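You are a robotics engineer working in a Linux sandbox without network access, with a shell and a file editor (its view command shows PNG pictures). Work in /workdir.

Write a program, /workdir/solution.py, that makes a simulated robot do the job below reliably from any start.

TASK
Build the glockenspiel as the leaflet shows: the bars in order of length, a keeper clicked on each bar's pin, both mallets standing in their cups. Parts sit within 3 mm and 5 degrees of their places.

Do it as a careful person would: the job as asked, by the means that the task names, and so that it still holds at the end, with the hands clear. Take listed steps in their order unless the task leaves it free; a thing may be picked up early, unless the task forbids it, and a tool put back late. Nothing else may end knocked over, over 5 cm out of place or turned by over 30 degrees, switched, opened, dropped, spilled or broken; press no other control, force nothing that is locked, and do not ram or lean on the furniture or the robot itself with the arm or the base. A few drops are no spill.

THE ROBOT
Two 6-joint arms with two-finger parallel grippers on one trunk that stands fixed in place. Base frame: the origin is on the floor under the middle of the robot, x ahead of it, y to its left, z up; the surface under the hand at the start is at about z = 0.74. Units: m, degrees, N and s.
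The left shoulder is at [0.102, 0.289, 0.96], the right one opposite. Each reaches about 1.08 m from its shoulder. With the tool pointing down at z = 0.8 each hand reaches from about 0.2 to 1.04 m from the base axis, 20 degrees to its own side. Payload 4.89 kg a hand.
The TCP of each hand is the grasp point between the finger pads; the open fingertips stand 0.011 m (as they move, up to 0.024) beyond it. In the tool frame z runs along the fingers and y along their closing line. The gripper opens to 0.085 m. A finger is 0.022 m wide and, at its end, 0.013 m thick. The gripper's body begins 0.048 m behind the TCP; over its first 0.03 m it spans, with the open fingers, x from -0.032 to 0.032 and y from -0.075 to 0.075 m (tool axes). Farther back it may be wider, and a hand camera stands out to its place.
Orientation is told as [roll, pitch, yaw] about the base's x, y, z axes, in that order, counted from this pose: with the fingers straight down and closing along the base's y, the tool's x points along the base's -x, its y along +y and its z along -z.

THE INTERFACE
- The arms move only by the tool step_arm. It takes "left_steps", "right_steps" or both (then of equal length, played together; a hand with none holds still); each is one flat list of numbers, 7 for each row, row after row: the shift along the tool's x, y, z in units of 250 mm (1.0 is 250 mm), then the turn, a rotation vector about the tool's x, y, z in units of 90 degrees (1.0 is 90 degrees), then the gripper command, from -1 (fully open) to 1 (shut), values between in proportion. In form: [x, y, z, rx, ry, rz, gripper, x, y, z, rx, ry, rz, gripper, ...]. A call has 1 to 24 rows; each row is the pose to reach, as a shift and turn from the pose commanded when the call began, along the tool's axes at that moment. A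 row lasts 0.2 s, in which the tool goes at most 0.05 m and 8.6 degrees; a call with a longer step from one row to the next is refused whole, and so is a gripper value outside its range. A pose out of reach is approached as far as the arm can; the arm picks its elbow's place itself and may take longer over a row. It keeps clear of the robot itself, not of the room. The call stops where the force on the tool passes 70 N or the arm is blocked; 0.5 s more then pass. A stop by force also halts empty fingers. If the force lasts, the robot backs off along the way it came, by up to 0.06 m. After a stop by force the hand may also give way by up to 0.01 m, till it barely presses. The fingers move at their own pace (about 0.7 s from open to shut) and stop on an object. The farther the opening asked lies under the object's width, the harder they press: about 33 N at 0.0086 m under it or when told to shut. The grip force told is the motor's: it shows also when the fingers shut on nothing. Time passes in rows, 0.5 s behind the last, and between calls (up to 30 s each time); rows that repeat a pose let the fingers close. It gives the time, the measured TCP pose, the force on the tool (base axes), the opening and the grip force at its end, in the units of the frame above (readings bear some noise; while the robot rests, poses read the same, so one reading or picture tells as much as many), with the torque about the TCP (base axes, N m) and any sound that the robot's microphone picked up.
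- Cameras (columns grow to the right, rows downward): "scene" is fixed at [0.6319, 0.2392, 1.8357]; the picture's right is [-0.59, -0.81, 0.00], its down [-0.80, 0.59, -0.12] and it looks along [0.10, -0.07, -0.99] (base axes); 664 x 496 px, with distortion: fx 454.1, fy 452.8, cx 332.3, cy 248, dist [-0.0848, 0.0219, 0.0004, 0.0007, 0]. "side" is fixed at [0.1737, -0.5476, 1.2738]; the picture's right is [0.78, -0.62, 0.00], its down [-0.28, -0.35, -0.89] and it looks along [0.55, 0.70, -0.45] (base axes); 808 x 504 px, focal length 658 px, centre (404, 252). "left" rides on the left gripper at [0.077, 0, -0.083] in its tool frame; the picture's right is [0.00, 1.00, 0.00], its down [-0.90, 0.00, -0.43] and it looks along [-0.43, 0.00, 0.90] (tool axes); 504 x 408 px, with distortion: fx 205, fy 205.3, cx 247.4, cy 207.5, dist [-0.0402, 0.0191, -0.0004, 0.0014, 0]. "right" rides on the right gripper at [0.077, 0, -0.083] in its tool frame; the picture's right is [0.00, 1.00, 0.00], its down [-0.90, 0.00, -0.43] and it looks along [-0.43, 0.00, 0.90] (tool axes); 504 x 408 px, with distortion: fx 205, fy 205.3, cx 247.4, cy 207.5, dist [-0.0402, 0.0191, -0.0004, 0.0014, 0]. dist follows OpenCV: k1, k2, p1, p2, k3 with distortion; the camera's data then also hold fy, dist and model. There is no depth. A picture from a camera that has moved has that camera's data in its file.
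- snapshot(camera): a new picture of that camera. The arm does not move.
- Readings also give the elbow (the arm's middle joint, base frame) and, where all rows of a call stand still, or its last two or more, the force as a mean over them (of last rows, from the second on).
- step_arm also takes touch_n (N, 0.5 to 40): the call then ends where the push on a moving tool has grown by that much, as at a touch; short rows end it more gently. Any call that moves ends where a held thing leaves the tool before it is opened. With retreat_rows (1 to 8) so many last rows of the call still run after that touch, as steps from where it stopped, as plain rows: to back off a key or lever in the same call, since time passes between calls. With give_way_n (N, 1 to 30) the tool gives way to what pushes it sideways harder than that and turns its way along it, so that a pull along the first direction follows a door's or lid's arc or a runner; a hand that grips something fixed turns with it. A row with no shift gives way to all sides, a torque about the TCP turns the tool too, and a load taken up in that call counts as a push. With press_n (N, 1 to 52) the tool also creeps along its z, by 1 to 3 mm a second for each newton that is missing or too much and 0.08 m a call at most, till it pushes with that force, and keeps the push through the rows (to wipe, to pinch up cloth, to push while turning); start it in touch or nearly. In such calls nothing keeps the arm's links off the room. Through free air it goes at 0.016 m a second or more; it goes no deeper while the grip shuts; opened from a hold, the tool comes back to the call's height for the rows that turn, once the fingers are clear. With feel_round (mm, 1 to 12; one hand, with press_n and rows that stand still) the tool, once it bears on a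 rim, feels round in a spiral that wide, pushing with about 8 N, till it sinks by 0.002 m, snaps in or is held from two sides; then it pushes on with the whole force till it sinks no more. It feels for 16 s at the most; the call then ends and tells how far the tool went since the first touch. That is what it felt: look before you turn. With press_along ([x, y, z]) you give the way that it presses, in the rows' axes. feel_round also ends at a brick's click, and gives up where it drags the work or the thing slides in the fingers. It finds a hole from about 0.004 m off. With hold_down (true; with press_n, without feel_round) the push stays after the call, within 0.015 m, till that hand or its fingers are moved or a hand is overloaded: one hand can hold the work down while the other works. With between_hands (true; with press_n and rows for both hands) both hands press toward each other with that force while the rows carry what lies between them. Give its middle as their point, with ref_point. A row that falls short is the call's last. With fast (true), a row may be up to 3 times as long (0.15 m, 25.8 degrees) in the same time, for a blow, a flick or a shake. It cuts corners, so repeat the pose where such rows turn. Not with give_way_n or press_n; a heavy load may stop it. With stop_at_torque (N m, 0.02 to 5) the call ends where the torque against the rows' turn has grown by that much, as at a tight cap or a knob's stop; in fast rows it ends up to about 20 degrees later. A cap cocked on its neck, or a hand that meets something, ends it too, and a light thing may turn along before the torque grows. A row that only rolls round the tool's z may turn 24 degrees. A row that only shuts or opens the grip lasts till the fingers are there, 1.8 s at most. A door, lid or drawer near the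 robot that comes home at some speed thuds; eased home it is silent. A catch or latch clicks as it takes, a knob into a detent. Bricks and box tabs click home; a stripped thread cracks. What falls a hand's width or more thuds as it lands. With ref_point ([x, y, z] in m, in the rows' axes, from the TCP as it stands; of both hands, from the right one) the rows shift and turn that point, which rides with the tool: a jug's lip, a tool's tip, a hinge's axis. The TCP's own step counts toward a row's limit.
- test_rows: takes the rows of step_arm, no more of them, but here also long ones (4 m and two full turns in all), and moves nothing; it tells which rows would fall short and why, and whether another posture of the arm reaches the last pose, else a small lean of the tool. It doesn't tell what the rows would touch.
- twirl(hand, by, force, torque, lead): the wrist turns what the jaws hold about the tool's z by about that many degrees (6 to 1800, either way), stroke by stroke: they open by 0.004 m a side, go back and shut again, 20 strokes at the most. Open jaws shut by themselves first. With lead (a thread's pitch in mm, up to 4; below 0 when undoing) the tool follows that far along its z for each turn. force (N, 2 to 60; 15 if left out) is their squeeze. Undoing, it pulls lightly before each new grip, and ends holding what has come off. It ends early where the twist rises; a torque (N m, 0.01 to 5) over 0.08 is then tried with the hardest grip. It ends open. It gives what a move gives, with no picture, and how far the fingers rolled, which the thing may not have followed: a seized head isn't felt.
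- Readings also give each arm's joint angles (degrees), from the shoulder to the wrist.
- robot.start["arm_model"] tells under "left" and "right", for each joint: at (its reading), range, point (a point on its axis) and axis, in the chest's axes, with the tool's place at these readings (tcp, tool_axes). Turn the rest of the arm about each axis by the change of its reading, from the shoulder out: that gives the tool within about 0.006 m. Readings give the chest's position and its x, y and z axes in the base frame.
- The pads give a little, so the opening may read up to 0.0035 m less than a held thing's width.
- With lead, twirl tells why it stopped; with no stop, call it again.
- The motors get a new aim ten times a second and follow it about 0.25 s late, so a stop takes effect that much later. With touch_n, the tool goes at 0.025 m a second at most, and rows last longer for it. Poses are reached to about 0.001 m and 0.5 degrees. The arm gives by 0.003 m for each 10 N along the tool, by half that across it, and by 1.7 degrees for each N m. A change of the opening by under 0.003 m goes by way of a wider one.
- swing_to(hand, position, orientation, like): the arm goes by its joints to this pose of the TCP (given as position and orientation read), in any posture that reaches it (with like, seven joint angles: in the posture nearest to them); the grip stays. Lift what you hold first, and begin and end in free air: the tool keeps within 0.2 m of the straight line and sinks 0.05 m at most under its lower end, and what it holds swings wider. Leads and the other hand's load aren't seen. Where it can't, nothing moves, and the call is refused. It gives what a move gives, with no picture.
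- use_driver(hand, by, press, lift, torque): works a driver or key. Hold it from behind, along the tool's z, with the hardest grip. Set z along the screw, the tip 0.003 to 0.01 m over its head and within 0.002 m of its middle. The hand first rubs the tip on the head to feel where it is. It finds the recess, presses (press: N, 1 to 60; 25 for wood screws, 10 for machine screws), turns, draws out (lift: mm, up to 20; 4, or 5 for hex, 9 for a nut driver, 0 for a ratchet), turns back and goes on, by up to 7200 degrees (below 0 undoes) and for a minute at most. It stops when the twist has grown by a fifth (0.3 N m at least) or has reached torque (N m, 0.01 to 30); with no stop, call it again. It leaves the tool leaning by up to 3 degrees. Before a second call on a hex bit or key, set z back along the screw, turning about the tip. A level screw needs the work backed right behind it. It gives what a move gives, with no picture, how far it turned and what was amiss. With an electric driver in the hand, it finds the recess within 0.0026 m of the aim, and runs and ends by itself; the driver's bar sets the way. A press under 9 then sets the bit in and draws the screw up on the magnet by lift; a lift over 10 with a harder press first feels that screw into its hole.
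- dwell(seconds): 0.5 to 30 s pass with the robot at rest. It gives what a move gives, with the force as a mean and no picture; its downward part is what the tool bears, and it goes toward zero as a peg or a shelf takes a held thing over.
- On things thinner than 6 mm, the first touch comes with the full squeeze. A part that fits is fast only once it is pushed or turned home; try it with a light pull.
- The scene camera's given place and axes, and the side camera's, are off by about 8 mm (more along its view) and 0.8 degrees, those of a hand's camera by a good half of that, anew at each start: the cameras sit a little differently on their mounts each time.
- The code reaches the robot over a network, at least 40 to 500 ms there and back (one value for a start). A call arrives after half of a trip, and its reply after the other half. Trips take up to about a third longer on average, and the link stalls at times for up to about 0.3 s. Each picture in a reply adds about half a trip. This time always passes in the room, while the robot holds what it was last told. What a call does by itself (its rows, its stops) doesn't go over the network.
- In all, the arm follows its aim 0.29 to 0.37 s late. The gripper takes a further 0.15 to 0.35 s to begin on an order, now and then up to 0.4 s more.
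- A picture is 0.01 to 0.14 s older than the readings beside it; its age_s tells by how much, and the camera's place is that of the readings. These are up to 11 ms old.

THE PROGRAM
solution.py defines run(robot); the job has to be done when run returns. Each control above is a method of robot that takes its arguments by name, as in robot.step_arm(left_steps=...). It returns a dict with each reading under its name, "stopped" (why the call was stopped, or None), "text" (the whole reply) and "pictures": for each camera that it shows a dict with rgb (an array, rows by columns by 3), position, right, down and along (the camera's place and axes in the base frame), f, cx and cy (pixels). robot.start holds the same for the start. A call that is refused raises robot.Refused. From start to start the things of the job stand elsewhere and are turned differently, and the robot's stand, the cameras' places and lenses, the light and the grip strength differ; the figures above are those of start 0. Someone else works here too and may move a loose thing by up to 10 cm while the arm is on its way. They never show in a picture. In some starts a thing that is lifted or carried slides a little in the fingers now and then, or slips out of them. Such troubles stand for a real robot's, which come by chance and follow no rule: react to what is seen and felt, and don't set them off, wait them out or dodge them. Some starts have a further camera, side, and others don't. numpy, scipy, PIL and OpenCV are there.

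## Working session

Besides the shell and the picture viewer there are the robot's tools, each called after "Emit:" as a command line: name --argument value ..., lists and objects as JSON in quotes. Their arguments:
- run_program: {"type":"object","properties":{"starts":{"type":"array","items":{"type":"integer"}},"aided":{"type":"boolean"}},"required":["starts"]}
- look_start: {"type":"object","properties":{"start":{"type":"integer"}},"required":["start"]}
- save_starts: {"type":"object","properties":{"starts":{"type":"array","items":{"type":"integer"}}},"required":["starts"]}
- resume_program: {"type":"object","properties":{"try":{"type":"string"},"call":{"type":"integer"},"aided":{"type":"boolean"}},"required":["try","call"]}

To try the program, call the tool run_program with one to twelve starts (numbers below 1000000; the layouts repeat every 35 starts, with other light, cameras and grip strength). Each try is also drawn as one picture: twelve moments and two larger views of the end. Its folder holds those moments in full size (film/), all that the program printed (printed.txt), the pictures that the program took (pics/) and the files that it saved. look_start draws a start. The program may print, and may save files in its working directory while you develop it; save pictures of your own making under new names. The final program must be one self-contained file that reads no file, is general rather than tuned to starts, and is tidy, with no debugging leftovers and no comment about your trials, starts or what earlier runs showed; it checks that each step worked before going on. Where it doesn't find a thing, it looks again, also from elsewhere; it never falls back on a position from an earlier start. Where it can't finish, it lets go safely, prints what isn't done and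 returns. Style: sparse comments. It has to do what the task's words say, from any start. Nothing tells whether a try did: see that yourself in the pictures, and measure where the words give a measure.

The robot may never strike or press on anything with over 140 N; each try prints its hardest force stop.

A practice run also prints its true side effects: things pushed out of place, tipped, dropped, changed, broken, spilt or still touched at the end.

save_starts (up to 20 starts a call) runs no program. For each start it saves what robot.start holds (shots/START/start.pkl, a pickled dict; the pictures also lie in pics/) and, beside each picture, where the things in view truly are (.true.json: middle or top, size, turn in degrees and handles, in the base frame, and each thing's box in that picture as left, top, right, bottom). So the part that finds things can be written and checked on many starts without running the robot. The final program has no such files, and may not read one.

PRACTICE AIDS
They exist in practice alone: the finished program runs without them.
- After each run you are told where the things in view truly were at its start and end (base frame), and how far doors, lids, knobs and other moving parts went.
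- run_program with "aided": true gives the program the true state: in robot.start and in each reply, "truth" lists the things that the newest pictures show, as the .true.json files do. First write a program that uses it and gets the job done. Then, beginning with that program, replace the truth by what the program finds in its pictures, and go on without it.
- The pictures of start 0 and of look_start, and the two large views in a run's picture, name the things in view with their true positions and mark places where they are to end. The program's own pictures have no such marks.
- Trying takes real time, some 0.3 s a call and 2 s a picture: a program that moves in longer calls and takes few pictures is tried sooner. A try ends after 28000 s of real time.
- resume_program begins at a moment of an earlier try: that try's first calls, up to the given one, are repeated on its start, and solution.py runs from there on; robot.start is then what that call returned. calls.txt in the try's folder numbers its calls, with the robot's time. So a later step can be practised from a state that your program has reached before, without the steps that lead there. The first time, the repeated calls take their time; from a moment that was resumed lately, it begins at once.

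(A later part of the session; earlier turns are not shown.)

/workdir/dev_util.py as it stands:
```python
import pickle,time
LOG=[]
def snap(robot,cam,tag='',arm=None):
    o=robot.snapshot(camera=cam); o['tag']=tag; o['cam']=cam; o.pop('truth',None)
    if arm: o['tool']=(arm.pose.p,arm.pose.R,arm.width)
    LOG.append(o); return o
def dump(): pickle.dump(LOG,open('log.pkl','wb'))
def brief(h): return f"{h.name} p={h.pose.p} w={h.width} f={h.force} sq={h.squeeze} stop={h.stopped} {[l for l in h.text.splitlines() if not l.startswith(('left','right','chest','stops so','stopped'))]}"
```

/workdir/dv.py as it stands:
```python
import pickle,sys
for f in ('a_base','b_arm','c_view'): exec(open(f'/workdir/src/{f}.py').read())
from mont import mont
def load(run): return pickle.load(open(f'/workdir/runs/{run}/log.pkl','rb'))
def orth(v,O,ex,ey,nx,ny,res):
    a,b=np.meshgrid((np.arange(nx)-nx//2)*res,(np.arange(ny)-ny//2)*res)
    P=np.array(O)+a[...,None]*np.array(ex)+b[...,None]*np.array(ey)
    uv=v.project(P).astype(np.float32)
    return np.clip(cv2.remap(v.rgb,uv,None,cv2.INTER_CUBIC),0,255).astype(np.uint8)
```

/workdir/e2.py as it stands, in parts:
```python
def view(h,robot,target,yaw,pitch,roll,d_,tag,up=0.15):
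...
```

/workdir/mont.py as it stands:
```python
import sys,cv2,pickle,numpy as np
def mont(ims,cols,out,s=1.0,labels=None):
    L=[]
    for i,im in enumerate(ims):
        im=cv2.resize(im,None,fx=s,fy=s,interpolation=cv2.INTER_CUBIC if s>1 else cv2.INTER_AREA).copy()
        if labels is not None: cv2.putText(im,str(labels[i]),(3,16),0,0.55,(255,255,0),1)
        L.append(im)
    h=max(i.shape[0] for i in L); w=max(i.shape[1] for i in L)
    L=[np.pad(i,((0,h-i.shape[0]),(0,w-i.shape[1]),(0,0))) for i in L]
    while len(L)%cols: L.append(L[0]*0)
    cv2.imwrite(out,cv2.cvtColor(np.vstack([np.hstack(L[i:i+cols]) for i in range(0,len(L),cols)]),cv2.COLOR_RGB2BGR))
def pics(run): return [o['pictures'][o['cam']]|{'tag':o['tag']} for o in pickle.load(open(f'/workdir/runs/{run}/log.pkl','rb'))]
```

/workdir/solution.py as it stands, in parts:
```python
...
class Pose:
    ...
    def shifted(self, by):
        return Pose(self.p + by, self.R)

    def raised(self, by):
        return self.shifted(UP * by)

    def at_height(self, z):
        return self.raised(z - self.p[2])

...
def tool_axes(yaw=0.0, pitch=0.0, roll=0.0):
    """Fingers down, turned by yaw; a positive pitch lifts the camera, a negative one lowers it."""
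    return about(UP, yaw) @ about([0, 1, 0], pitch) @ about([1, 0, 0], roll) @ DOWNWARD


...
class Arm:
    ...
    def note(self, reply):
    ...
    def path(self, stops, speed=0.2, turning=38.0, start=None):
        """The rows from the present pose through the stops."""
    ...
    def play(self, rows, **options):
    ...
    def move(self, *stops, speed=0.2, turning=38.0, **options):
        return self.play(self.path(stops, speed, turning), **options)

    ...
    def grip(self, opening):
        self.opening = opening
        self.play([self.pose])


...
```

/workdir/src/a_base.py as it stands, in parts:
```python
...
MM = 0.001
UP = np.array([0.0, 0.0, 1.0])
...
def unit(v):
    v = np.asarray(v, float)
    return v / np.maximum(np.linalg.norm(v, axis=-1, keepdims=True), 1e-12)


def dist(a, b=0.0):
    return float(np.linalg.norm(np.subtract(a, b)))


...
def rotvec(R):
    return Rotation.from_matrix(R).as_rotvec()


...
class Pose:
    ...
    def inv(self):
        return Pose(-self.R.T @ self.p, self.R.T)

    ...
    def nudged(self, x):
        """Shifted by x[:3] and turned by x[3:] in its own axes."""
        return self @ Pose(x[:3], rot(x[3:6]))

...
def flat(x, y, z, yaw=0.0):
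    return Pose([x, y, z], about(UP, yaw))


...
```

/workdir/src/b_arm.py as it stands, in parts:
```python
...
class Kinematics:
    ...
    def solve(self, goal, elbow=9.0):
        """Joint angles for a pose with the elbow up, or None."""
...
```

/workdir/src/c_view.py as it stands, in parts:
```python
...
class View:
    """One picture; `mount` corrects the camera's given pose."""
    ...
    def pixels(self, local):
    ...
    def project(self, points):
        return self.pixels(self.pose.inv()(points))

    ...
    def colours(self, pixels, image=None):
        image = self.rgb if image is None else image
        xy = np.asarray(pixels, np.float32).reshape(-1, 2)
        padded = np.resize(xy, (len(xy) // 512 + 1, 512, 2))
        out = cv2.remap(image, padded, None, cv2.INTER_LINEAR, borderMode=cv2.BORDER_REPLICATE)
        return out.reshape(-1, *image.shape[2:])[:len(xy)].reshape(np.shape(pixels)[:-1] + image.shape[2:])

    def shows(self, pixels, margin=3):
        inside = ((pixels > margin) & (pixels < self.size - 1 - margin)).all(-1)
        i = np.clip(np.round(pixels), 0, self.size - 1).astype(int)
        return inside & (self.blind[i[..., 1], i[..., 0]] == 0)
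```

View /workdir/my/a.png

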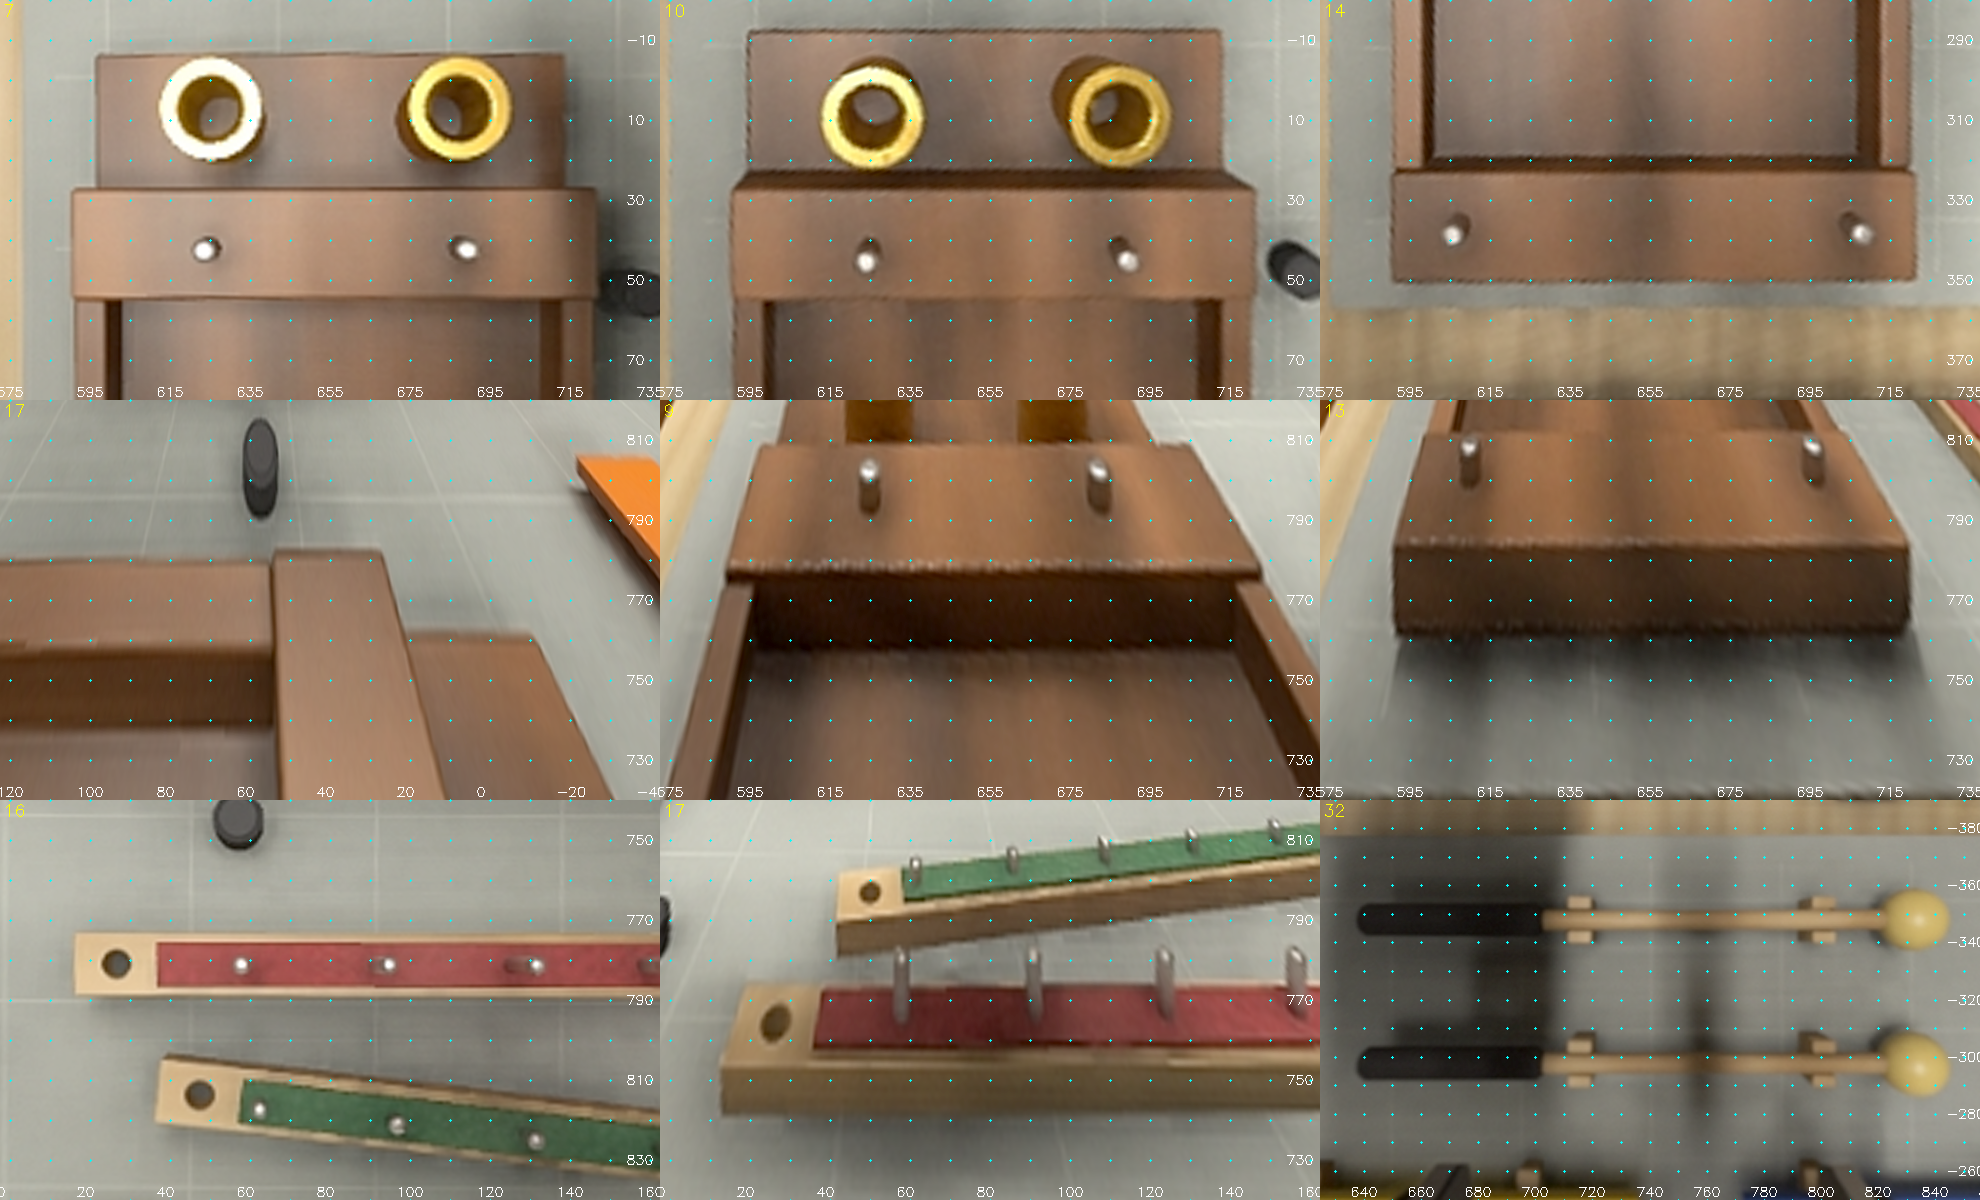

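```bash
cd /workdir; cat > src/d_fit.py <<'E'
# ---------------------------------------------------------------- fitting shapes to pictures

class Box:
    def __init__(self, low, high, pose=Pose(), scale=MM):
        self.low, self.high = np.minimum(low, high) * scale, np.maximum(low, high) * scale
        self.pose = pose

    def placed(self, pose):
        return Box(self.low, self.high, pose @ self.pose, 1.0)

    def corners(self):
        return self.pose(list(itertools.product(*zip(self.low, self.high))))

    def hides(self, eye, points):
        inverse = self.pose.inv()
        origin = inverse(eye)
        way = inverse(points) - origin + 1e-9
        a, b = (self.low - origin) / way, (self.high - origin) / way
        enter, leave = np.minimum(a, b).max(1), np.maximum(a, b).min(1)
        return (enter < leave) & (leave > 0) & (enter < 1 - MM / np.linalg.norm(way, axis=1))

    def clearance(self, points):
        local = self.pose.inv()(points)
        out = np.maximum(self.low - local, local - self.high)
        return np.linalg.norm(np.maximum(out, 0), axis=-1) + np.minimum(out.max(-1), 0)


class Shape:
    """Solids that hide things, and the edges of a part that a picture can show. Sizes in mm."""

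    def __init__(self):
        self.solids, self.edges, self.rounds = [], [], []

    def line(self, a, b, out, drop=0.0, n=None):
        """The edge of an upper face; `out` points away from the face, `drop` is the wall under it."""
        a, b = np.array(a, float), np.array(b, float)
        n = n or int(np.clip(dist(a, b) / 3, 4, 26))
        trim = 1.8 / dist(a, b)
        for s in np.linspace(trim, 1 - trim, n):
            self.edges.append([*(a + s * (b - a)) * MM, *unit(b - a), *out, drop * MM])
        return self

    def block(self, x0, x1, y0, y1, z0, z1, sides="xXyY"):
        self.solids.append(Box([x0, y0, z0], [x1, y1, z1]))
        lines = {"x": ([x0, y0, z1], [x0, y1, z1], [-1, 0, 0]), "X": ([x1, y0, z1], [x1, y1, z1], [1, 0, 0]),
                 "y": ([x0, y0, z1], [x1, y0, z1], [0, -1, 0]), "Y": ([x0, y1, z1], [x1, y1, z1], [0, 1, 0])}
        for side in sides:
            self.line(*lines[side], drop=z1 - z0)
        return self

    def ring(self, x, y, z, radius, n=16):
        for t in np.arange(n) * 2 * np.pi / n:
            c, s = np.cos(t), np.sin(t)
            self.edges.append([(x + radius * c) * MM, (y + radius * s) * MM, z * MM, -s, c, 0, c, s, 0, 0])
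        return self

    def rod(self, a, b, radius, n):
        """The two sides of a round rod."""
        a, b = np.array(a, float) * MM, np.array(b, float) * MM

        def outline(eye):
            axis, centres = unit(b - a), np.linspace(a, b, n)
            toward = (eye - a) - axis * ((eye - a) @ axis)
            k = min(radius * MM / dist(toward), 0.9)
            outs = [k * unit(toward) + s * np.sqrt(1 - k * k) * unit(np.cross(axis, toward)) for s in (1, -1)]
            return np.vstack([np.c_[centres + radius * MM * out, np.tile([*axis, *out, 0], (n, 1))] for out in outs])
        self.rounds.append(outline)
        return self

    def ball(self, centre, radius, toward=(0, 0, 1), spread=180, n=20):
        """The outline of a ball, within `spread` degrees of a direction."""
        centre = np.array(centre, float) * MM

        def outline(eye):
            w = unit(eye - centre)
            u = unit(np.cross(w, np.cross(toward, w) + 1e-9))
            t = np.radians(spread) * ((np.arange(n) + 0.5) / n * 2 - 1)[:, None]
            radial, k = u * np.cos(t) + np.cross(w, u) * np.sin(t), radius * MM / dist(eye, centre)
            out = k * w + np.sqrt(1 - k * k) * radial
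            return np.c_[centre + radius * MM * out, np.cross(w, radial), out, np.zeros(n)]
        self.rounds.append(outline)
        return self

    def outline(self, eye):
        """Rows of point, tangent, outward direction and wall height."""
        return np.vstack([np.reshape(self.edges, (-1, 10))] + [make(eye) for make in self.rounds])

    def boxes(self, pose):
        return [box.placed(pose) for box in self.solids]


class Match:
    """Where one picture shows the edges of a shape that lies near a pose."""

    def __init__(self, view, shape, pose, reach, hiding=()):
        self.view = view
        local = view.pose.inv() @ pose
        eye = local.inv().p
        rows = shape.outline(eye)
        P, tangent, out, drop = rows[:, :3], rows[:, 3:6], rows[:, 6:9], rows[:, 9:]
        pixel = view.pixels(local(P))
        along = unit(view.pixels(local(P + 0.2 * MM * tangent)) - pixel)
        normal = along[:, ::-1] * [1, -1]
        normal *= np.sign(((view.pixels(local(P + 0.2 * MM * out)) - pixel) * normal).sum(1) + 1e-12)[:, None]
        wall = ((view.pixels(local(P - drop * UP)) - pixel) * normal).sum(1)
        keep = view.shows(pixel) & (local(P)[:, 2] > 0.03) & ~((wall > 0.6) & (wall < 3.5))
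        keep &= (drop[:, 0] == 0) | (unit(eye - P)[:, 2] > 0.2)
        for box in shape.solids:
            keep &= ~box.hides(eye, P)
        for box in hiding:
            for side in (0, 2 * MM):
                keep &= ~box.hides(view.pose.p, pose(P + side * out))
        self.index = np.flatnonzero(keep)
        self.points, self.normal, pixel, along = P[keep], normal[keep], pixel[keep], along[keep]
        self.offset, self.strength = self.search(pixel, along, reach)
        self.target = (pixel * self.normal).sum(1) + self.offset
        self.weight = np.clip(self.strength / 0.08, 0, 1) * (self.strength > 0.025)

    def search(self, pixel, along, reach):
        if not len(pixel):
            return np.zeros(0), np.zeros(0)
        t = np.arange(-reach - 1.5, reach + 1.51, 0.5)
        line = pixel[:, None] + t[None, :, None] * self.normal[:, None]
        profile = sum(self.view.colours(line + s * along[:, None]) for s in (-0.8, 0, 0.8)) / 3
        step, t = profile[:, 3:] - profile[:, :-3], t[3:] - 0.75
        mean = unit(profile[:, 3:] + profile[:, :-3] + 20)
        shade = (step * mean).sum(-1)
        change = np.sqrt(shade ** 2 + 4 * np.maximum((step ** 2).sum(-1) - shade ** 2, 0))
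        peak = (change[:, 1:-1] >= change[:, :-2]) & (change[:, 1:-1] >= change[:, 2:])
        score = peak * np.sqrt(change[:, 1:-1]) * np.exp(-0.7 * (t[1:-1] / reach) ** 2)
        row, i = np.arange(len(pixel)), score.argmax(1) + 1
        a, b, c = change[row, i - 1], change[row, i], change[row, i + 1]
        shift = np.clip(0.25 * (c - a) / np.maximum(2 * b - a - c, 1e-6), -0.3, 0.3)
        level = np.linalg.norm(profile[row, i + 1], axis=-1) + 50
        return t[i] + shift, (b - 0.5 * change.min(1)) / level * peak[row, i - 1]

    def errors(self, pose, mount=None):
        camera = self.view.given @ (mount or self.view.mount)
        return (self.view.pixels((camera.inv() @ pose)(self.points)) * self.normal).sum(1) - self.target


def robust_solve(errors, weights, spread, scale, rounds=4):
    """Least squares without the outliers; x stays within about `spread` of zero. Gives x and its doubt."""
    free = np.flatnonzero(spread)
    x, prior = np.zeros(len(spread)), 1 / np.asarray(spread, float)[free] ** 2
    for i in range(rounds):
        e = errors(x)
        if i % 2 == 0:
            J = np.column_stack([(errors(x + 1e-5 * (np.arange(len(x)) == k)) - e) / 1e-5 for k in free])
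        w = weights / (1 + (e / (scale * (2.0 if i == 0 else 1.0))) ** 2) ** 2
        H = J.T @ (J * w[:, None]) + np.diag(prior)
        x[free] -= np.linalg.solve(H, J.T @ (w * e) + prior * x[free])
    doubt = np.zeros(len(x))
    doubt[free] = np.sqrt(np.diag(np.linalg.inv(H)))
    return x, doubt


def freedom(x=0.0, y=0.0, z=0.0, rx=0.0, ry=0.0, rz=0.0):
    return np.r_[np.array([x, y, z]) * MM, np.radians([rx, ry, rz])]


LYING = freedom(x=8, y=8, rz=6)
LOOSE = freedom(8, 8, 8, 8, 8, 6)


class Fit:
    """The pose of a shape in some pictures, and the share of its edges that were found."""

    def __init__(self, shape, pose, views, spread=LYING, reaches=(6, 3, 2, 1.5), hiding=()):
        for reach in reaches:
            matches = [Match(view, shape, pose, reach, hiding) for view in views]
            weights = np.concatenate([m.weight for m in matches])
            errors = lambda x: np.concatenate([m.errors(pose.nudged(x)) for m in matches])
            x, self.doubt = robust_solve(errors, weights, spread, 0.35 * reach)
            left = errors(x)
            pose = pose.nudged(x)
        self.pose, self.count = pose, len(left)
        self.share = float((weights * (np.abs(left) < 0.7)).sum() / (len(left) + 3))


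E
cat >> dv.py <<'E'
exec(open('/workdir/src/d_fit.py').read())
def draw(v,items,s=3,box=None,hiding=()):
    im=cv2.resize(np.clip(255*(v.rgb/255)**0.8,0,255).astype(np.uint8),None,fx=s,fy=s,interpolation=cv2.INTER_CUBIC)
    for shape,pose in items:
        m=Match(v,shape,pose,2,hiding)
        for p,e,w in zip(v.project(pose(m.points)),m.offset,m.weight):
            c=(0,255,0) if abs(e)<0.7 and w>0.3 else (255,0,255)
            cv2.circle(im,tuple(int(round(a)) for a in (p+0.5)*s-0.5),1,c,-1)
    if box is not None: im=im[int(box[1]*s):int(box[3]*s),int(box[0]*s):int(box[2]*s)]
    return im
E
cat > dims.py <<'E'
from dv import *
np.set_printoptions(suppress=True,precision=2,linewidth=170)
L=load('006_start17'); M=pickle.load(open('my/M17.pkl','rb'))
V=[View(o['pictures'][o['cam']],Pose().nudged(M[o['cam']])) for o in L]
for v in V:
    cv2.fillPoly(v.blind,[np.array([[0,408],[0,300],[120,285],[145,245],[185,238],[185,330],[310,330],[305,238],[350,245],[380,285],[504,300],[504,408]])],1); v.blind[330:]=1
D=dict(bw=13,hr=3,**{'L%d'%i:l for i,l in enumerate([170,160.4,151.5,147,139,131,123.7,120.2])},**{'h%d'%i:0.276*l for i,l in enumerate([170,160.4,151.5,147,139,131,123.7,120.2])},
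 fw=66,fo=162,fi=134,fh=28,wh=24,wi=58,sh=6,sl=198,cx=30,cy=181,ch=40,co=12,ci=7.5,dy=148,da=31.5,db=49,dr=2.5,dh=37,
 rl=158,rw=8,rh=10,ft=12,fl=138,fwid=6,ry=148,rr=3.5,pp=33.5,po=0,pr=2,ph=29,gp=33.5,gr=1.5,gh=21,
 hl=66,hd=6,sd=3.5,bz=191,br=11)
def bar(d,i):
    l=d['L%d'%i]/2; s=Shape(); s.solids.append(Box([-l,-13,-6],[l,13,0])); w=d['bw']
    s.line([-l,-w,0],[l,-w,0],[0,-1,0],6,24).line([-l,w,0],[l,w,0],[0,1,0],6,24).line([l,-w,0],[l,w,0],[1,0,0],6,8).line([-l,-w,0],[-l,w,0],[-1,0,0],6,8)
    return s.ring(d['h%d'%i],0,0,d['hr'])
_line=Shape.line
def line(self,a,b,out,drop=0,n=None): return _line(self,a,b,out,drop,n or (26 if dist(a,b)>80 else 8 if dist(a,b)>20 else 4))
Shape.line=line
def frame(d):
    s=Shape(); w=d['fw']
    for g in (1,-1):
        s.block(-w,w,*sorted([g*d['fi'],g*d['fo']]),0,d['fh']); s.block(*sorted([g*d['wi'],g*w]),-d['fi'],d['fi'],0,d['wh'],'xX')
        s.ring(g*d['cx'],-d['cy'],d['ch'],d['co'],20).ring(g*d['cx'],-d['cy'],d['ch'],d['ci'],16)
        s.solids.append(Box([g*30-9,-190,0],[g*30+9,-172,39]))
        for x,y in ((g*d['da'],-d['dy']),(g*d['db'],d['dy'])):
            s.rod([x,y,d['fh']+1.5],[x,y,d['dh']-3],d['dr'],3); s.ball([x,y,d['dh']-d['dr']],d['dr'],(0,0,1),60,4)
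    return s.block(-w,w,-d['sl'],-d['fo'],0,d['sh'],'xXy')
def rail(d,red):
    s=Shape().block(-d['rw'],d['rw'],-d['rl'],d['rl'],0,d['rh']).block(-d['fwid'],d['fwid'],-d['fl'],d['fl'],d['ft']-0.01,d['ft'])
    for g in (1,-1): s.ring(0,g*d['ry'],d['rh'],d['rr'])
    for k in (np.arange(8)-3.5 if red else np.arange(9)-4):
        y,r,h=(k*d['pp']+d['po'],d['pr'],d['ph']) if red else (k*d['gp'],d['gr'],d['gh'])
        s.rod([0,y,14],[0,y,h-3],r,5 if red else 2); s.ball([0,y,h-r],r,(0,0,1),50,3)
    return s
def mallet(d):
    s=Shape().rod([0,0,6],[0,0,d['hl']-4],d['hd'],12).rod([0,0,85],[0,0,145],d['sd'],12).ball([0,0,d['bz']],d['br'],(0,0,1),140)
    return s
xy=[(0.66,-0.179),(0.66,-0.065),(0.66,-0.236),(0.66,-0.122),(0.838,-0.122),(0.838,-0.236),(0.838,-0.065),(0.838,-0.179)]
objs=[(lambda d,i=i:bar(d,i),flat(x+0.0005,y-0.001,0.767)) for i,(x,y) in enumerate(xy)]
objs+=[(frame,flat(0.6555,0.189,0.752)),(lambda d:rail(d,1),flat(0.7805,0.175,0.752)),(lambda d:rail(d,0),flat(0.829,0.195,0.752,-6))]
keys=list(D); P=[o[1] for o in objs]; mounts=[Pose().nudged(M[c]) for c in ('left','right')]
ci=[int(o['cam']=='right') for o in L]
for reach in (4,3,2,2,1.5,1.5):
    S=[o[0](D) for o in objs]
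    ms=[(k,j,Match(v,S[k],P[k],reach)) for k in range(len(objs)) for j,v in enumerate(V) if dist(v.pose.p,P[k].p)<0.33]
    ms=[m for m in ms if len(m[2].index)]
    nk=len(keys); cache={}
    def err(x):
        key=x[:nk].tobytes()
        if key not in cache:
            d={k:D[k]+x[i]*1e3 for i,k in enumerate(keys)}; S=[o[0](d) for o in objs]
            for s in S: s.edges=np.array(s.edges)
            cache[key]=[S[k].outline(P[k].inv()(m.view.pose.p))[m.index,:3] for k,j,m in ms]
        out=[]
        for (k,j,m),pts in zip(ms,cache[key]):
            m.points=pts; out.append(m.errors(P[k].nudged(x[nk+12+6*k:][:6]),mounts[ci[j]].nudged(x[nk+6*ci[j]:][:6])))
        return np.concatenate(out)
    sp=np.r_[np.full(nk,0.002),np.tile(freedom(5,5,5,1,1,1),2),np.tile(LYING,len(objs))]
    w=np.concatenate([m.weight for _,_,m in ms])
    x,db=robust_solve(err,w,sp,0.35*reach,2); e=err(x)
    D={k:D[k]+x[i]*1e3 for i,k in enumerate(keys)}; mounts=[mounts[c].nudged(x[nk+6*c:][:6]) for c in (0,1)]; P=[P[k].nudged(x[nk+12+6*k:][:6]) for k in range(len(P))]
    for j,v in enumerate(V): v.mount=mounts[ci[j]]
    print(reach,len(e),np.median(np.abs(e[w>0.5])),(np.abs(e[w>0.5])<0.7).mean())
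print({k:round(float(v),2) for k,v in D.items()})
for m in mounts: print(m.p*1e3,np.degrees(rotvec(m.R)))
for p in P: print(p.p*1e3,round(p.yaw,2))
pickle.dump(dict(left=np.r_[mounts[0].p,rotvec(mounts[0].R)],right=np.r_[mounts[1].p,rotvec(mounts[1].R)]),open('my/M17b.pkl','wb'))
S=[o[0](D) for o in objs]
mont([draw(V[i],list(zip(S,P)),2.6,(70,20,430,260)) for i in (7,17,9,16)],2,'my/a.png')
E
time python3 dims.py
```

```text
4 13546 0.2442760562046793 0.8397364719816419
3 13220 0.21124145890081536 0.909427966101695
2 13273 0.19688121978103368 0.9307901085645356
2 13306 0.19528118719176746 0.9330575404287326
1.5 13308 0.1927103862902868 0.9386433787547994
1.5 13312 0.1908269168922203 0.9415173867228662
{'bw': 12.95, 'hr': 2.83, 'L0': 169.28, 'L1': 160.17, 'L2': 151.09, 'L3': 146.58, 'L4': 138.17, 'L5': 130.99, 'L6': 122.95, 'L7': 120.38, 'h0': 46.8, 'h1': 44.84, 'h2': 42.82, 'h3': 40.95, 'h4': 39.22, 'h5': 37.51, 'h6': 35.07, 'h7': 33.18, 'fw': 65.92, 'fo': 161.56, 'fi': 134.62, 'fh': 29.38, 'wh': 26.33, 'wi': 58.34, 'sh': 8.34, 'sl': 200.33, 'cx': 30.0, 'cy': 181.19, 'ch': 35.92, 'co': 12.01, 'ci': 7.99, 'dy': 147.16, 'da': 31.14, 'db': 49.07, 'dr': 3.02, 'dh': 35.58, 'rl': 157.91, 'rw': 7.85, 'rh': 11.41, 'ft': 12.77, 'fl': 137.23, 'fwid': 5.76, 'ry': 147.36, 'rr': 3.58, 'pp': 33.1, 'po': -0.01, 'pr': 1.98, 'ph': 27.63, 'gp': 33.17, 'gr': 1.95, 'gh': 17.91, 'hl': 66.0, 'hd': 6.0, 'sd': 3.5, 'bz': 191.0, 'br': 11.0}
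[  1.53  -0.5  -14.61] [ 0.82 -0.19 -0.39]
[-1.06 -4.38 -3.56] [0.32 0.11 0.16]
[ 660.55 -180.03  767.  ] -0.04
[660.61 -66.12 767.  ] 0.02
[ 660.57 -237.01  767.  ] -0.05
[ 660.5 -123.1  767. ] 0.0
[ 838.18 -123.09  767.  ] -0.01
[ 837.81 -236.94  767.  ] -0.11
[838.37 -66.12 767.  ] 0.0
[ 838.28 -180.11  767.  ] -0.01
[655.81 189.09 752.  ] -0.02
[780.86 173.79 752.  ] -0.02
[829.87 193.78 752.  ] -6.3
real	1m35.315s
user	1m25.365s
sys	0m10.159s
```

View /workdir/my/a.png

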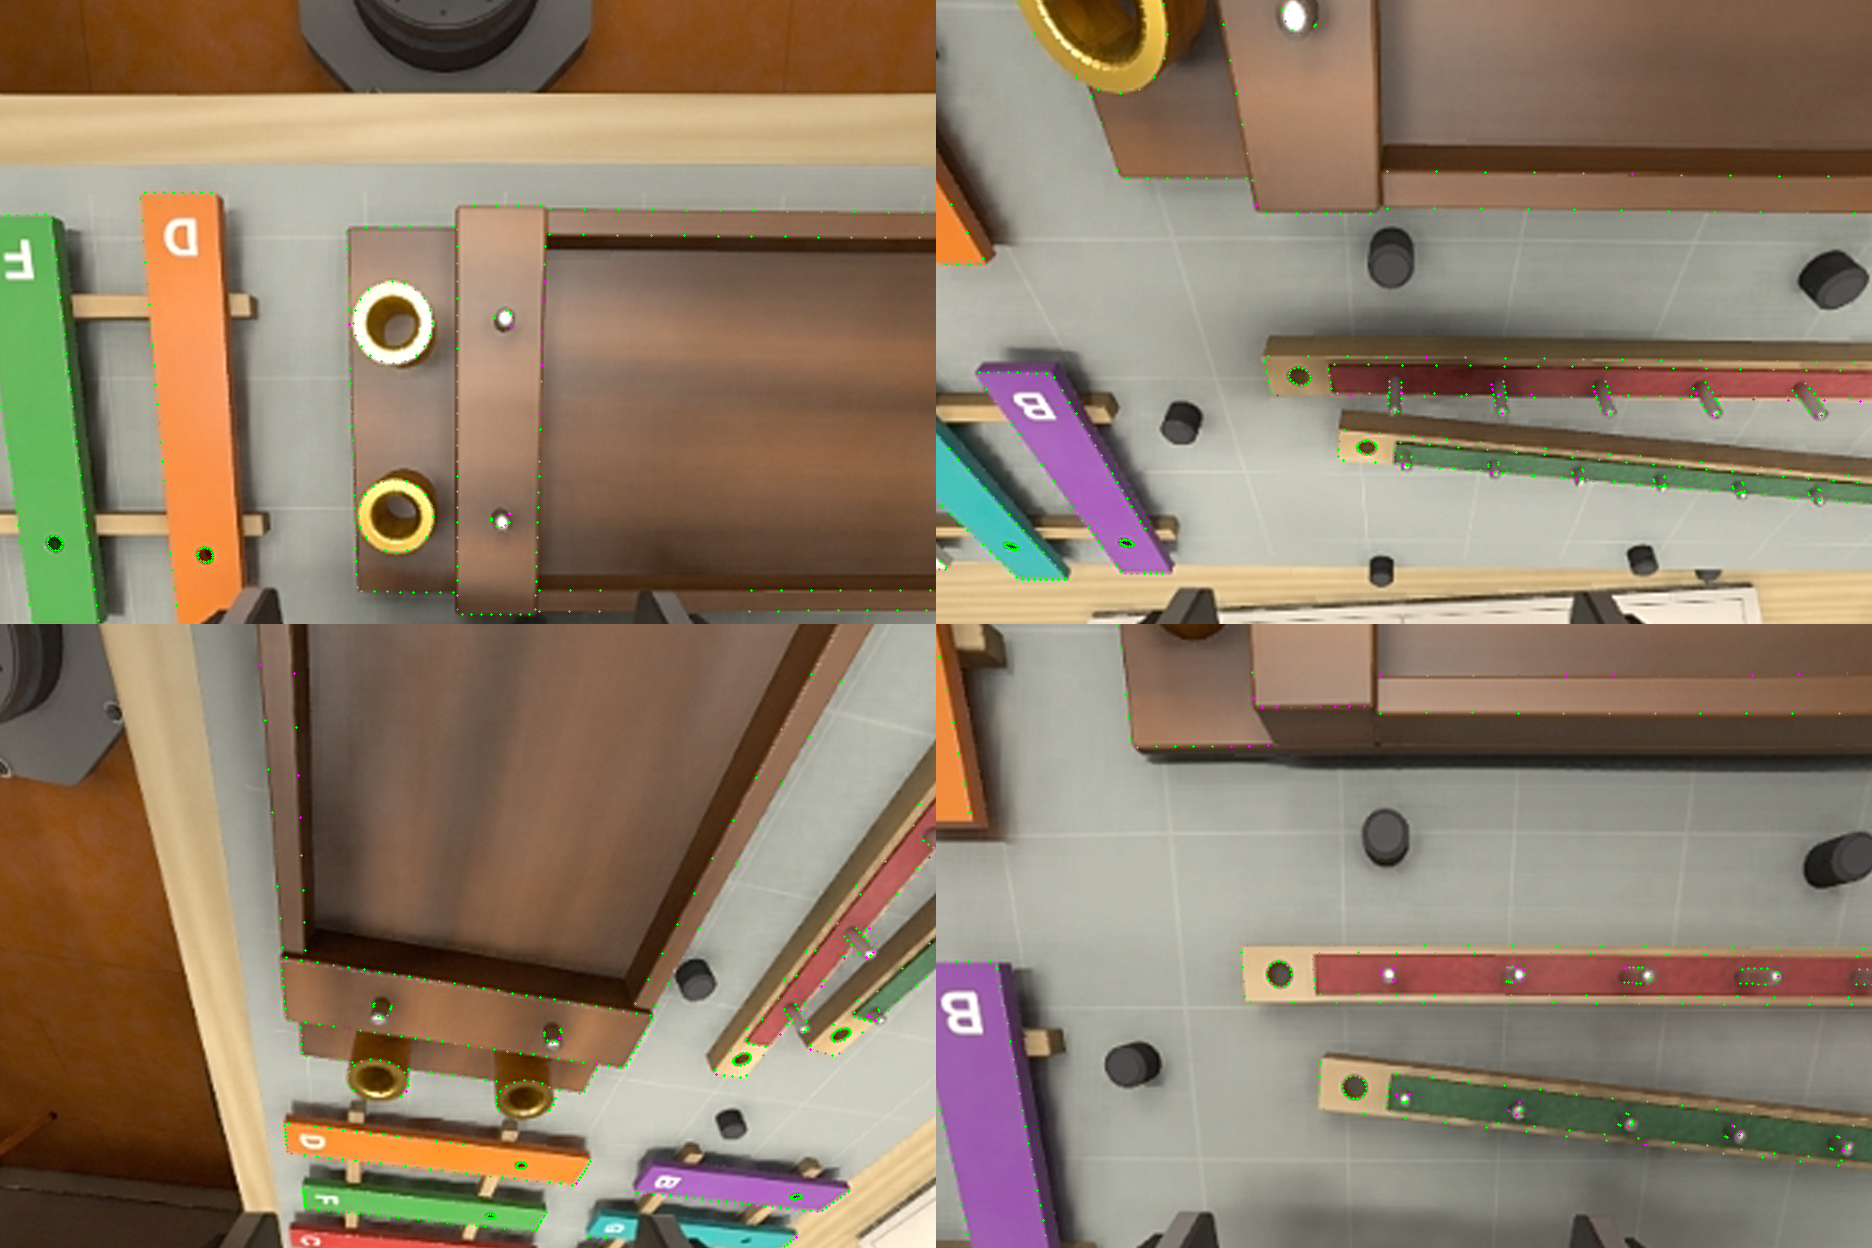

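```bash
cd /workdir; cat > src/e_parts.py <<'E'
# ---------------------------------------------------------------- the kit (sizes in mm)

TABLE_Z, MAT_Z = 0.740, 0.752
NOTES = ["red", "orange", "yellow", "green", "teal", "blue", "purple", "white"]
BAR_LENGTH = 170 * 2 ** (-np.array([0, 2, 4, 5, 7, 9, 11, 12]) / 24)
BAR_HOLE = np.linspace(46.9, 33.2, 8)
PIN_Y = (3.5 - np.arange(8)) * 33.06
PIN_TOP, FELT_TOP, DECK = 29.0, 13.5, 30.0
RAIL_SEAT = {"red": flat(40.05 * MM, 0, DECK * MM, -3.41), "green": flat(-40.05 * MM, 0, DECK * MM, 3.41)}
CUPS = np.array([[30, -181, 36], [-30, -181, 36]]) * MM


def frame_shape():
    shape = Shape().block(-66, 66, -200, -162, 0, 8, "xXy")
    for s in (1, -1):
        shape.block(-65.9, 65.9, *sorted([s * 134.4, s * 161.8]), 0, 29.7)
        shape.block(*sorted([s * 58.2, s * 65.9]), -134, 134, 0, 26.4, "xX")
        shape.ring(s * 30, -181, 36, 12, 20).ring(s * 30, -181, 36, 8)
        shape.solids.append(Box([s * 30 - 9, -190, 0], [s * 30 + 9, -172, 35.5]))
    return shape


def rail_shape(colour):
    shape = Shape().block(-7.9, 7.9, -157.9, 157.9, 0, 11.7).block(-5.8, 5.8, -137.3, 137.3, 13, 13.01)
    shape.ring(0, 147.3, 11.7, 3.6).ring(0, -147.3, 11.7, 3.6)
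    for y in PIN_Y if colour == "red" else (np.arange(9) - 4) * 33.06:
        shape.rod([0, y, 15], [0, y, 25 if colour == "red" else 17.5], 2, 5 if colour == "red" else 2)
    return shape


def bar_shape(i):
    """The origin is in the middle of the upper face, the hole toward +x."""
    return Shape().block(-BAR_LENGTH[i] / 2 + 0.15, BAR_LENGTH[i] / 2 - 0.15, -12.95, 12.95, -6, 0).ring(BAR_HOLE[i], 0, 0, 2.85)


def fingertip(width):
    """How far the fingertips stand beyond the TCP."""
    return 0.011 + np.sqrt(0.0575 ** 2 - (width / 2 - 0.0055) ** 2) - 0.0439


E
cat > e3.py <<'E'
MT={'left':[1.53e-3,-0.5e-3,-14.61e-3,*np.radians([0.82,-0.19,-0.39])],'right':[-1.06e-3,-4.38e-3,-3.56e-3,*np.radians([0.32,0.11,0.16])]}
np.set_printoptions(suppress=True,precision=4,linewidth=170)
def look(h,tag=''):
    o=snap(h.robot,h.name,tag,h); return View(o['pictures'][h.name],Pose().nudged(np.array(MT[h.name])))
def down(h,d,n,speed=0.006,**k):
    ok=h.move(h.pose.raised(-d),speed=speed,touch_n=n,**k); print('  down',ok,brief(h))
def run(robot):
    L=Arm(robot,'left'); Rr=Arm(robot,'right')
    Rr.move(Pose([0.5,-0.45,1.0],tool_axes()))
    G=Pose([0.885,0.10,0.80],tool_axes(90)); L.move(G.raised(0.06),G)
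    for w in (0.013,0.04):
        L.grip(w); L.move(G.at_height(0.783)); print(brief(L)); down(L,0.012,4); print('tip',L.pose.p[2]-0.752,fingertip(w)); L.note(robot.dwell(seconds=0.5)); print(brief(L)); L.move(G)
    G=Pose([0.70,0.20,0.85],tool_axes(0))
    e=lambda:np.r_[(L.pose.p-G.p)*1e3,np.degrees(rotvec(L.pose.R@G.R.T))].round(1).tolist()
    L.move(G); print('arrive',e())
    for i in range(3): L.note(robot.dwell(seconds=0.5)); print(' dwell',e())
    for ax in range(3):
        for d in (0.3,0.3,0.3,0.3,-0.3,-0.3,-0.3,-0.3,1,-1):
            p0=L.pose.p; L.play([L.pose.shifted(np.eye(3)[ax]*d*MM)]); print(' step',ax,d,((L.pose.p-p0)*1e3).round(1).tolist())
    for k in range(4):
        G=Pose([0.66+0.03*k,0.10+0.07*k,0.83],tool_axes(30*k)); L.play(L.path([G.raised(0.02)])+L.path([G],speed=0.03,start=G.raised(0.02))); print('slow',e())
        for i in range(3): L.play([G]); print('   fix',e())
        L.move(G.raised(-0.01),speed=0.01); print('   desc',e())
    dump()
E
cat > mk.sh <<'E'
#!/bin/bash
cd /workdir; cat src/[a-e]_*.py dev_util.py $1 > solution.py; python3 -m py_compile solution.py
E
chmod +x mk.sh; ./mk.sh e3.py
```

```text
(no output)
```

Emit:
run_program --starts '[17]' --aided true

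```text
start 17: the program ran to its end; ended at 78 s after 66 calls; force stops 0; side effects: none; picture: runs/007_start17/film.png
truly, at the start (base frame, m): glockenspiel frame middle [0.655, 0.171, 0.772], turned -90.0 degrees; red felt rail middle [0.78, 0.175, 0.767], turned -90.0 degrees; green felt rail middle [0.829, 0.195, 0.762], turned -96.0 degrees; red note bar middle [0.66, -0.179, 0.764], turned -90.0 degrees; orange note bar middle [0.66, -0.065, 0.764], turned -90.0 degrees; yellow note bar middle [0.66, -0.236, 0.764], turned -90.0 degrees; green note bar middle [0.66, -0.122, 0.764], turned -90.0 degrees; teal note bar middle [0.838, -0.122, 0.764], turned -90.0 degrees; blue note bar middle [0.838, -0.236, 0.764], turned -90.0 degrees; purple note bar middle [0.838, -0.065, 0.764], turned -90.0 degrees; white note bar middle [0.838, -0.179, 0.764], turned -90.0 degrees; mallet middle [0.741, -0.297, 0.767], turned -90.0 degrees; mallet middle [0.741, -0.347, 0.767], turned -90.0 degrees; bar keeper middle [0.938, 0.376, 0.746], turned 36.0 degrees; bar keeper middle [0.922, 0.231, 0.746], turned -158.0 degrees; bar keeper middle [0.743, 0.058, 0.758], turned -29.0 degrees
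truly, at the end (base frame, m): glockenspiel frame middle [0.655, 0.171, 0.772], turned -90.0 degrees; red felt rail middle [0.78, 0.175, 0.767], turned -90.0 degrees; green felt rail middle [0.829, 0.195, 0.762], turned -96.0 degrees; red note bar middle [0.66, -0.179, 0.764], turned -90.0 degrees; orange note bar middle [0.66, -0.065, 0.764], turned -90.0 degrees; yellow note bar middle [0.66, -0.236, 0.764], turned -90.0 degrees; green note bar middle [0.66, -0.122, 0.764], turned -90.0 degrees; teal note bar middle [0.838, -0.122, 0.764], turned -90.0 degrees; blue note bar middle [0.838, -0.236, 0.764], turned -90.0 degrees; purple note bar middle [0.838, -0.065, 0.764], turned -90.0 degrees; white note bar middle [0.838, -0.179, 0.764], turned -90.0 degrees; mallet middle [0.741, -0.297, 0.767], turned -90.0 degrees; mallet middle [0.741, -0.347, 0.767], turned -90.0 degrees; bar keeper middle [0.938, 0.376, 0.746], turned 36.0 degrees; bar keeper middle [0.922, 0.231, 0.746], turned -158.0 degrees; bar keeper middle [0.743, 0.058, 0.758], turned -29.0 degrees
far along as the tool got ['t: 11.3']
tip 0.02429999999999999 0.024591303690210405
left p=[0.8849 0.0999 0.7763] w=0.0126 f=[-0.1  0.1  0.5] sq=0.1 stop=None ['t: 12.4']
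left p=[0.8863 0.0991 0.7842] w=0.0397 f=[ 0.1 -0.1 -0.3] sq=0.0 stop=None ['t: 15.4']
  down False left p=[0.8839 0.1009 0.7745] w=0.0397 f=[-0.6  0.7  1. ] sq=0.0 stop=stopped in row 11 (left hand): the force on the tool changed by as much as was asked; the commanded pose now lies on the row's line, as far along as the tool got ['t: 18.4']
tip 0.022499999999999964 0.02274171097297422
left p=[0.8833 0.1001 0.7746] w=0.0397 f=[ 0.3  0.4 -0.7] sq=0.1 stop=None ['t: 19.4']
arrive [-0.3, 2.3, -1.4, 0.2, -0.2, -0.2]
 dwell [-0.2, 2.0, -1.4, 0.2, -0.1, -0.1]
 dwell [-0.2, 2.1, -1.4, 0.2, -0.1, -0.1]
 dwell [-0.2, 2.1, -1.4, 0.2, -0.1, -0.1]
 step 0 0.3 [-0.2, -0.2, 1.2]
 step 0 0.3 [0.1, -1.4, -0.1]
 step 0 0.3 [0.0, 0.0, 0.1]
 step 0 0.3 [0.0, 0.0, 0.0]
 step 0 -0.3 [0.9, -0.5, -0.1]
 step 0 -0.3 [0.1, 0.2, 0.8]
 step 0 -0.3 [-0.2, 0.0, -0.9]
 step 0 -0.3 [-0.8, 0.4, 0.1]
 step 0 1 [0.7, -0.7, -0.1]
 step 0 -1 [-0.7, 0.6, 0.9]
 step 1 0.3 [-0.3, 1.4, 0.0]
 step 1 0.3 [-0.1, 0.0, -0.1]
 step 1 0.3 [0.0, 0.0, 0.0]
 step 1 0.3 [0.0, 0.0, 0.0]
 step 1 -0.3 [0.0, 0.0, 0.0]
 step 1 -0.3 [0.0, 0.0, 0.0]
 step 1 -0.3 [-0.5, -0.9, 0.1]
 step 1 -0.3 [0.0, 0.1, 0.0]
 step 1 1 [0.0, 0.0, 0.0]
 step 1 -1 [0.2, -1.6, 0.0]
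 step 2 0.3 [0.1, 0.1, 0.0]
 step 2 0.3 [0.0, 0.0, 0.1]
 step 2 0.3 [0.6, 0.6, 1.0]
 step 2 0.3 [-0.6, -0.7, -0.1]
 step 2 -0.3 [0.4, 1.0, -1.0]
 step 2 -0.3 [-0.3, -1.1, 1.2]
 step 2 -0.3 [0.5, 0.8, -1.2]
 step 2 -0.3 [-0.1, 0.0, 0.1]
 step 2 1 [-0.1, 0.3, 1.3]
 step 2 -1 [0.2, -0.2, -1.1]
slow [0.6, -0.4, -0.4, -0.1, 0.2, -0.1]
   fix [0.0, 0.4, -0.4, -0.1, 0.2, -0.1]
   fix [0.1, 0.1, 0.9, 0.0, -0.6, 0.4]
   fix [-1.6, -0.2, -0.4, -0.1, 0.2, -0.1]
   desc [0.4, 0.3, -9.8, -0.1, 0.1, -0.1]
slow [0.4, -0.7, 0.9, 0.0, 0.0, 0.1]
   fix [-0.4, 0.1, -0.2, 0.1, -0.1, 0.1]
   fix [-0.4, 0.1, -0.2, 0.1, -0.1, 0.1]
   fix [0.1, 0.7, -0.1, 0.0, 0.0, -0.4]
   desc [0.2, 0.0, -10.1, 0.0, 0.0, 0.1]
slow [1.5, 0.3, 1.5, 0.0, 0.0, 0.2]
   fix [-1.7, -0.5, -0.6, 0.0, 0.0, -0.3]
   fix [0.7, -0.8, -0.3, 0.0, 0.0, 0.2]
   fix [0.5, 0.7, -0.3, -0.1, 0.0, 0.2]
   desc [-0.2, -0.3, -9.8, -0.1, 0.1, -0.3]
slow [0.6, -0.2, -0.3, 0.2, 0.3, 0.0]
   fix [-0.4, 0.6, -0.3, -0.1, -0.1, 0.0]
   fix [-0.9, -0.3, -0.5, -0.1, -0.1, 0.0]
   fix [0.5, -0.1, -0.3, -0.1, -0.1, 0.0]
   desc [0.6, 0.6, -9.5, 0.6, -0.0, -0.0]
```

```bash
cd /workdir; head -30 runs/007*/printed.txt | cut -c1-330
```

```text
left p=[0.8846 0.0999 0.7852] w=0.0126 f=[ 0.3 -0.2  0.7] sq=0.1 stop=None ['t: 8.7']
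  down False left p=[0.8842 0.1003 0.7763] w=0.0126 f=[ 0.1 -0.1  0.5] sq=0.0 stop=stopped in row 10 (left hand): the force on the tool changed by as much as was asked; the commanded pose now lies on the row's line, as far along as the tool got ['t: 11.3']
tip 0.02429999999999999 0.024591303690210405
left p=[0.8849 0.0999 0.7763] w=0.0126 f=[-0.1  0.1  0.5] sq=0.1 stop=None ['t: 12.4']
left p=[0.8863 0.0991 0.7842] w=0.0397 f=[ 0.1 -0.1 -0.3] sq=0.0 stop=None ['t: 15.4']
  down False left p=[0.8839 0.1009 0.7745] w=0.0397 f=[-0.6  0.7  1. ] sq=0.0 stop=stopped in row 11 (left hand): the force on the tool changed by as much as was asked; the commanded pose now lies on the row's line, as far along as the tool got ['t: 18.4']
tip 0.022499999999999964 0.02274171097297422
left p=[0.8833 0.1001 0.7746] w=0.0397 f=[ 0.3  0.4 -0.7] sq=0.1 stop=None ['t: 19.4']
arrive [-0.3, 2.3, -1.4, 0.2, -0.2, -0.2]
 dwell [-0.2, 2.0, -1.4, 0.2, -0.1, -0.1]
 dwell [-0.2, 2.1, -1.4, 0.2, -0.1, -0.1]
 dwell [-0.2, 2.1, -1.4, 0.2, -0.1, -0.1]
 step 0 0.3 [-0.2, -0.2, 1.2]
 step 0 0.3 [0.1, -1.4, -0.1]
 step 0 0.3 [0.0, 0.0, 0.1]
 step 0 0.3 [0.0, 0.0, 0.0]
 step 0 -0.3 [0.9, -0.5, -0.1]
 step 0 -0.3 [0.1, 0.2, 0.8]
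 step 0 -0.3 [-0.2, 0.0, -0.9]
 step 0 -0.3 [-0.8, 0.4, 0.1]
 step 0 1 [0.7, -0.7, -0.1]
 step 0 -1 [-0.7, 0.6, 0.9]
 step 1 0.3 [-0.3, 1.4, 0.0]
 step 1 0.3 [-0.1, 0.0, -0.1]
 step 1 0.3 [0.0, 0.0, 0.0]
 step 1 0.3 [0.0, 0.0, 0.0]
 step 1 -0.3 [0.0, 0.0, 0.0]
 step 1 -0.3 [0.0, 0.0, 0.0]
 step 1 -0.3 [-0.5, -0.9, 0.1]
 step 1 -0.3 [0.0, 0.1, 0.0]
```

```bash
cd /workdir; cat > e4.py <<'E'
np.set_printoptions(suppress=True,precision=2,linewidth=170)
def run(robot):
    L=Arm(robot,'left'); rng=np.random.default_rng(0); aim=[L.pose]; rec=[]
    def go(rows,tag):
        L.pose=aim[0]; L.play(rows); aim[0]=rows[-1]; rec.append((tag,aim[0].p,aim[0].R,L.pose.p,L.pose.R))
    def line(a,b,n,ease=False):
        s=np.arange(1,n+1)/n
        if ease: s=1-(1-s)**2
        return [Pose(a.p+k*(b.p-a.p),b.R) for k in s]
    for k in range(24):
        G=Pose([0.68+rng.uniform(-.03,.03),0.2+rng.uniform(-.15,.15),0.83],tool_axes(rng.uniform(-10,10)))
        style=k%4; side=unit([-(G.p[1]-0.42),G.p[0]-0.06,0])
        A=G.raised(0.015).shifted(side*0.006*(style in (1,2)))
        go(L.path([A],start=aim[0]),'fast')
        if style==0: go(line(A,G,8),'straight')
        if style==1: go(line(A,G,8),'diag')
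        if style==2: go(line(A,G,8,True),'diagease')
        if style==3:
            rows=line(A,G,8,True)
            go([r.shifted(side*0.003*(-1)**i*(1-i/7)) for i,r in enumerate(rows)],'dither')
        go(line(G,G.raised(-0.003),3),'on%d'%style)
    G=Pose([0.68,0.2,0.83],tool_axes()); go(L.path([G],start=aim[0]),'fast'); side=unit([-(G.p[1]-0.42),G.p[0]-0.06,0])
    for d in (side,-side,-UP):
        for i in range(12): G=G.shifted(d*0.0004); go([G],'creep')
    pickle.dump(rec,open('log.pkl','wb'))
E
./mk.sh e4.py
```

```text
(no output)
```

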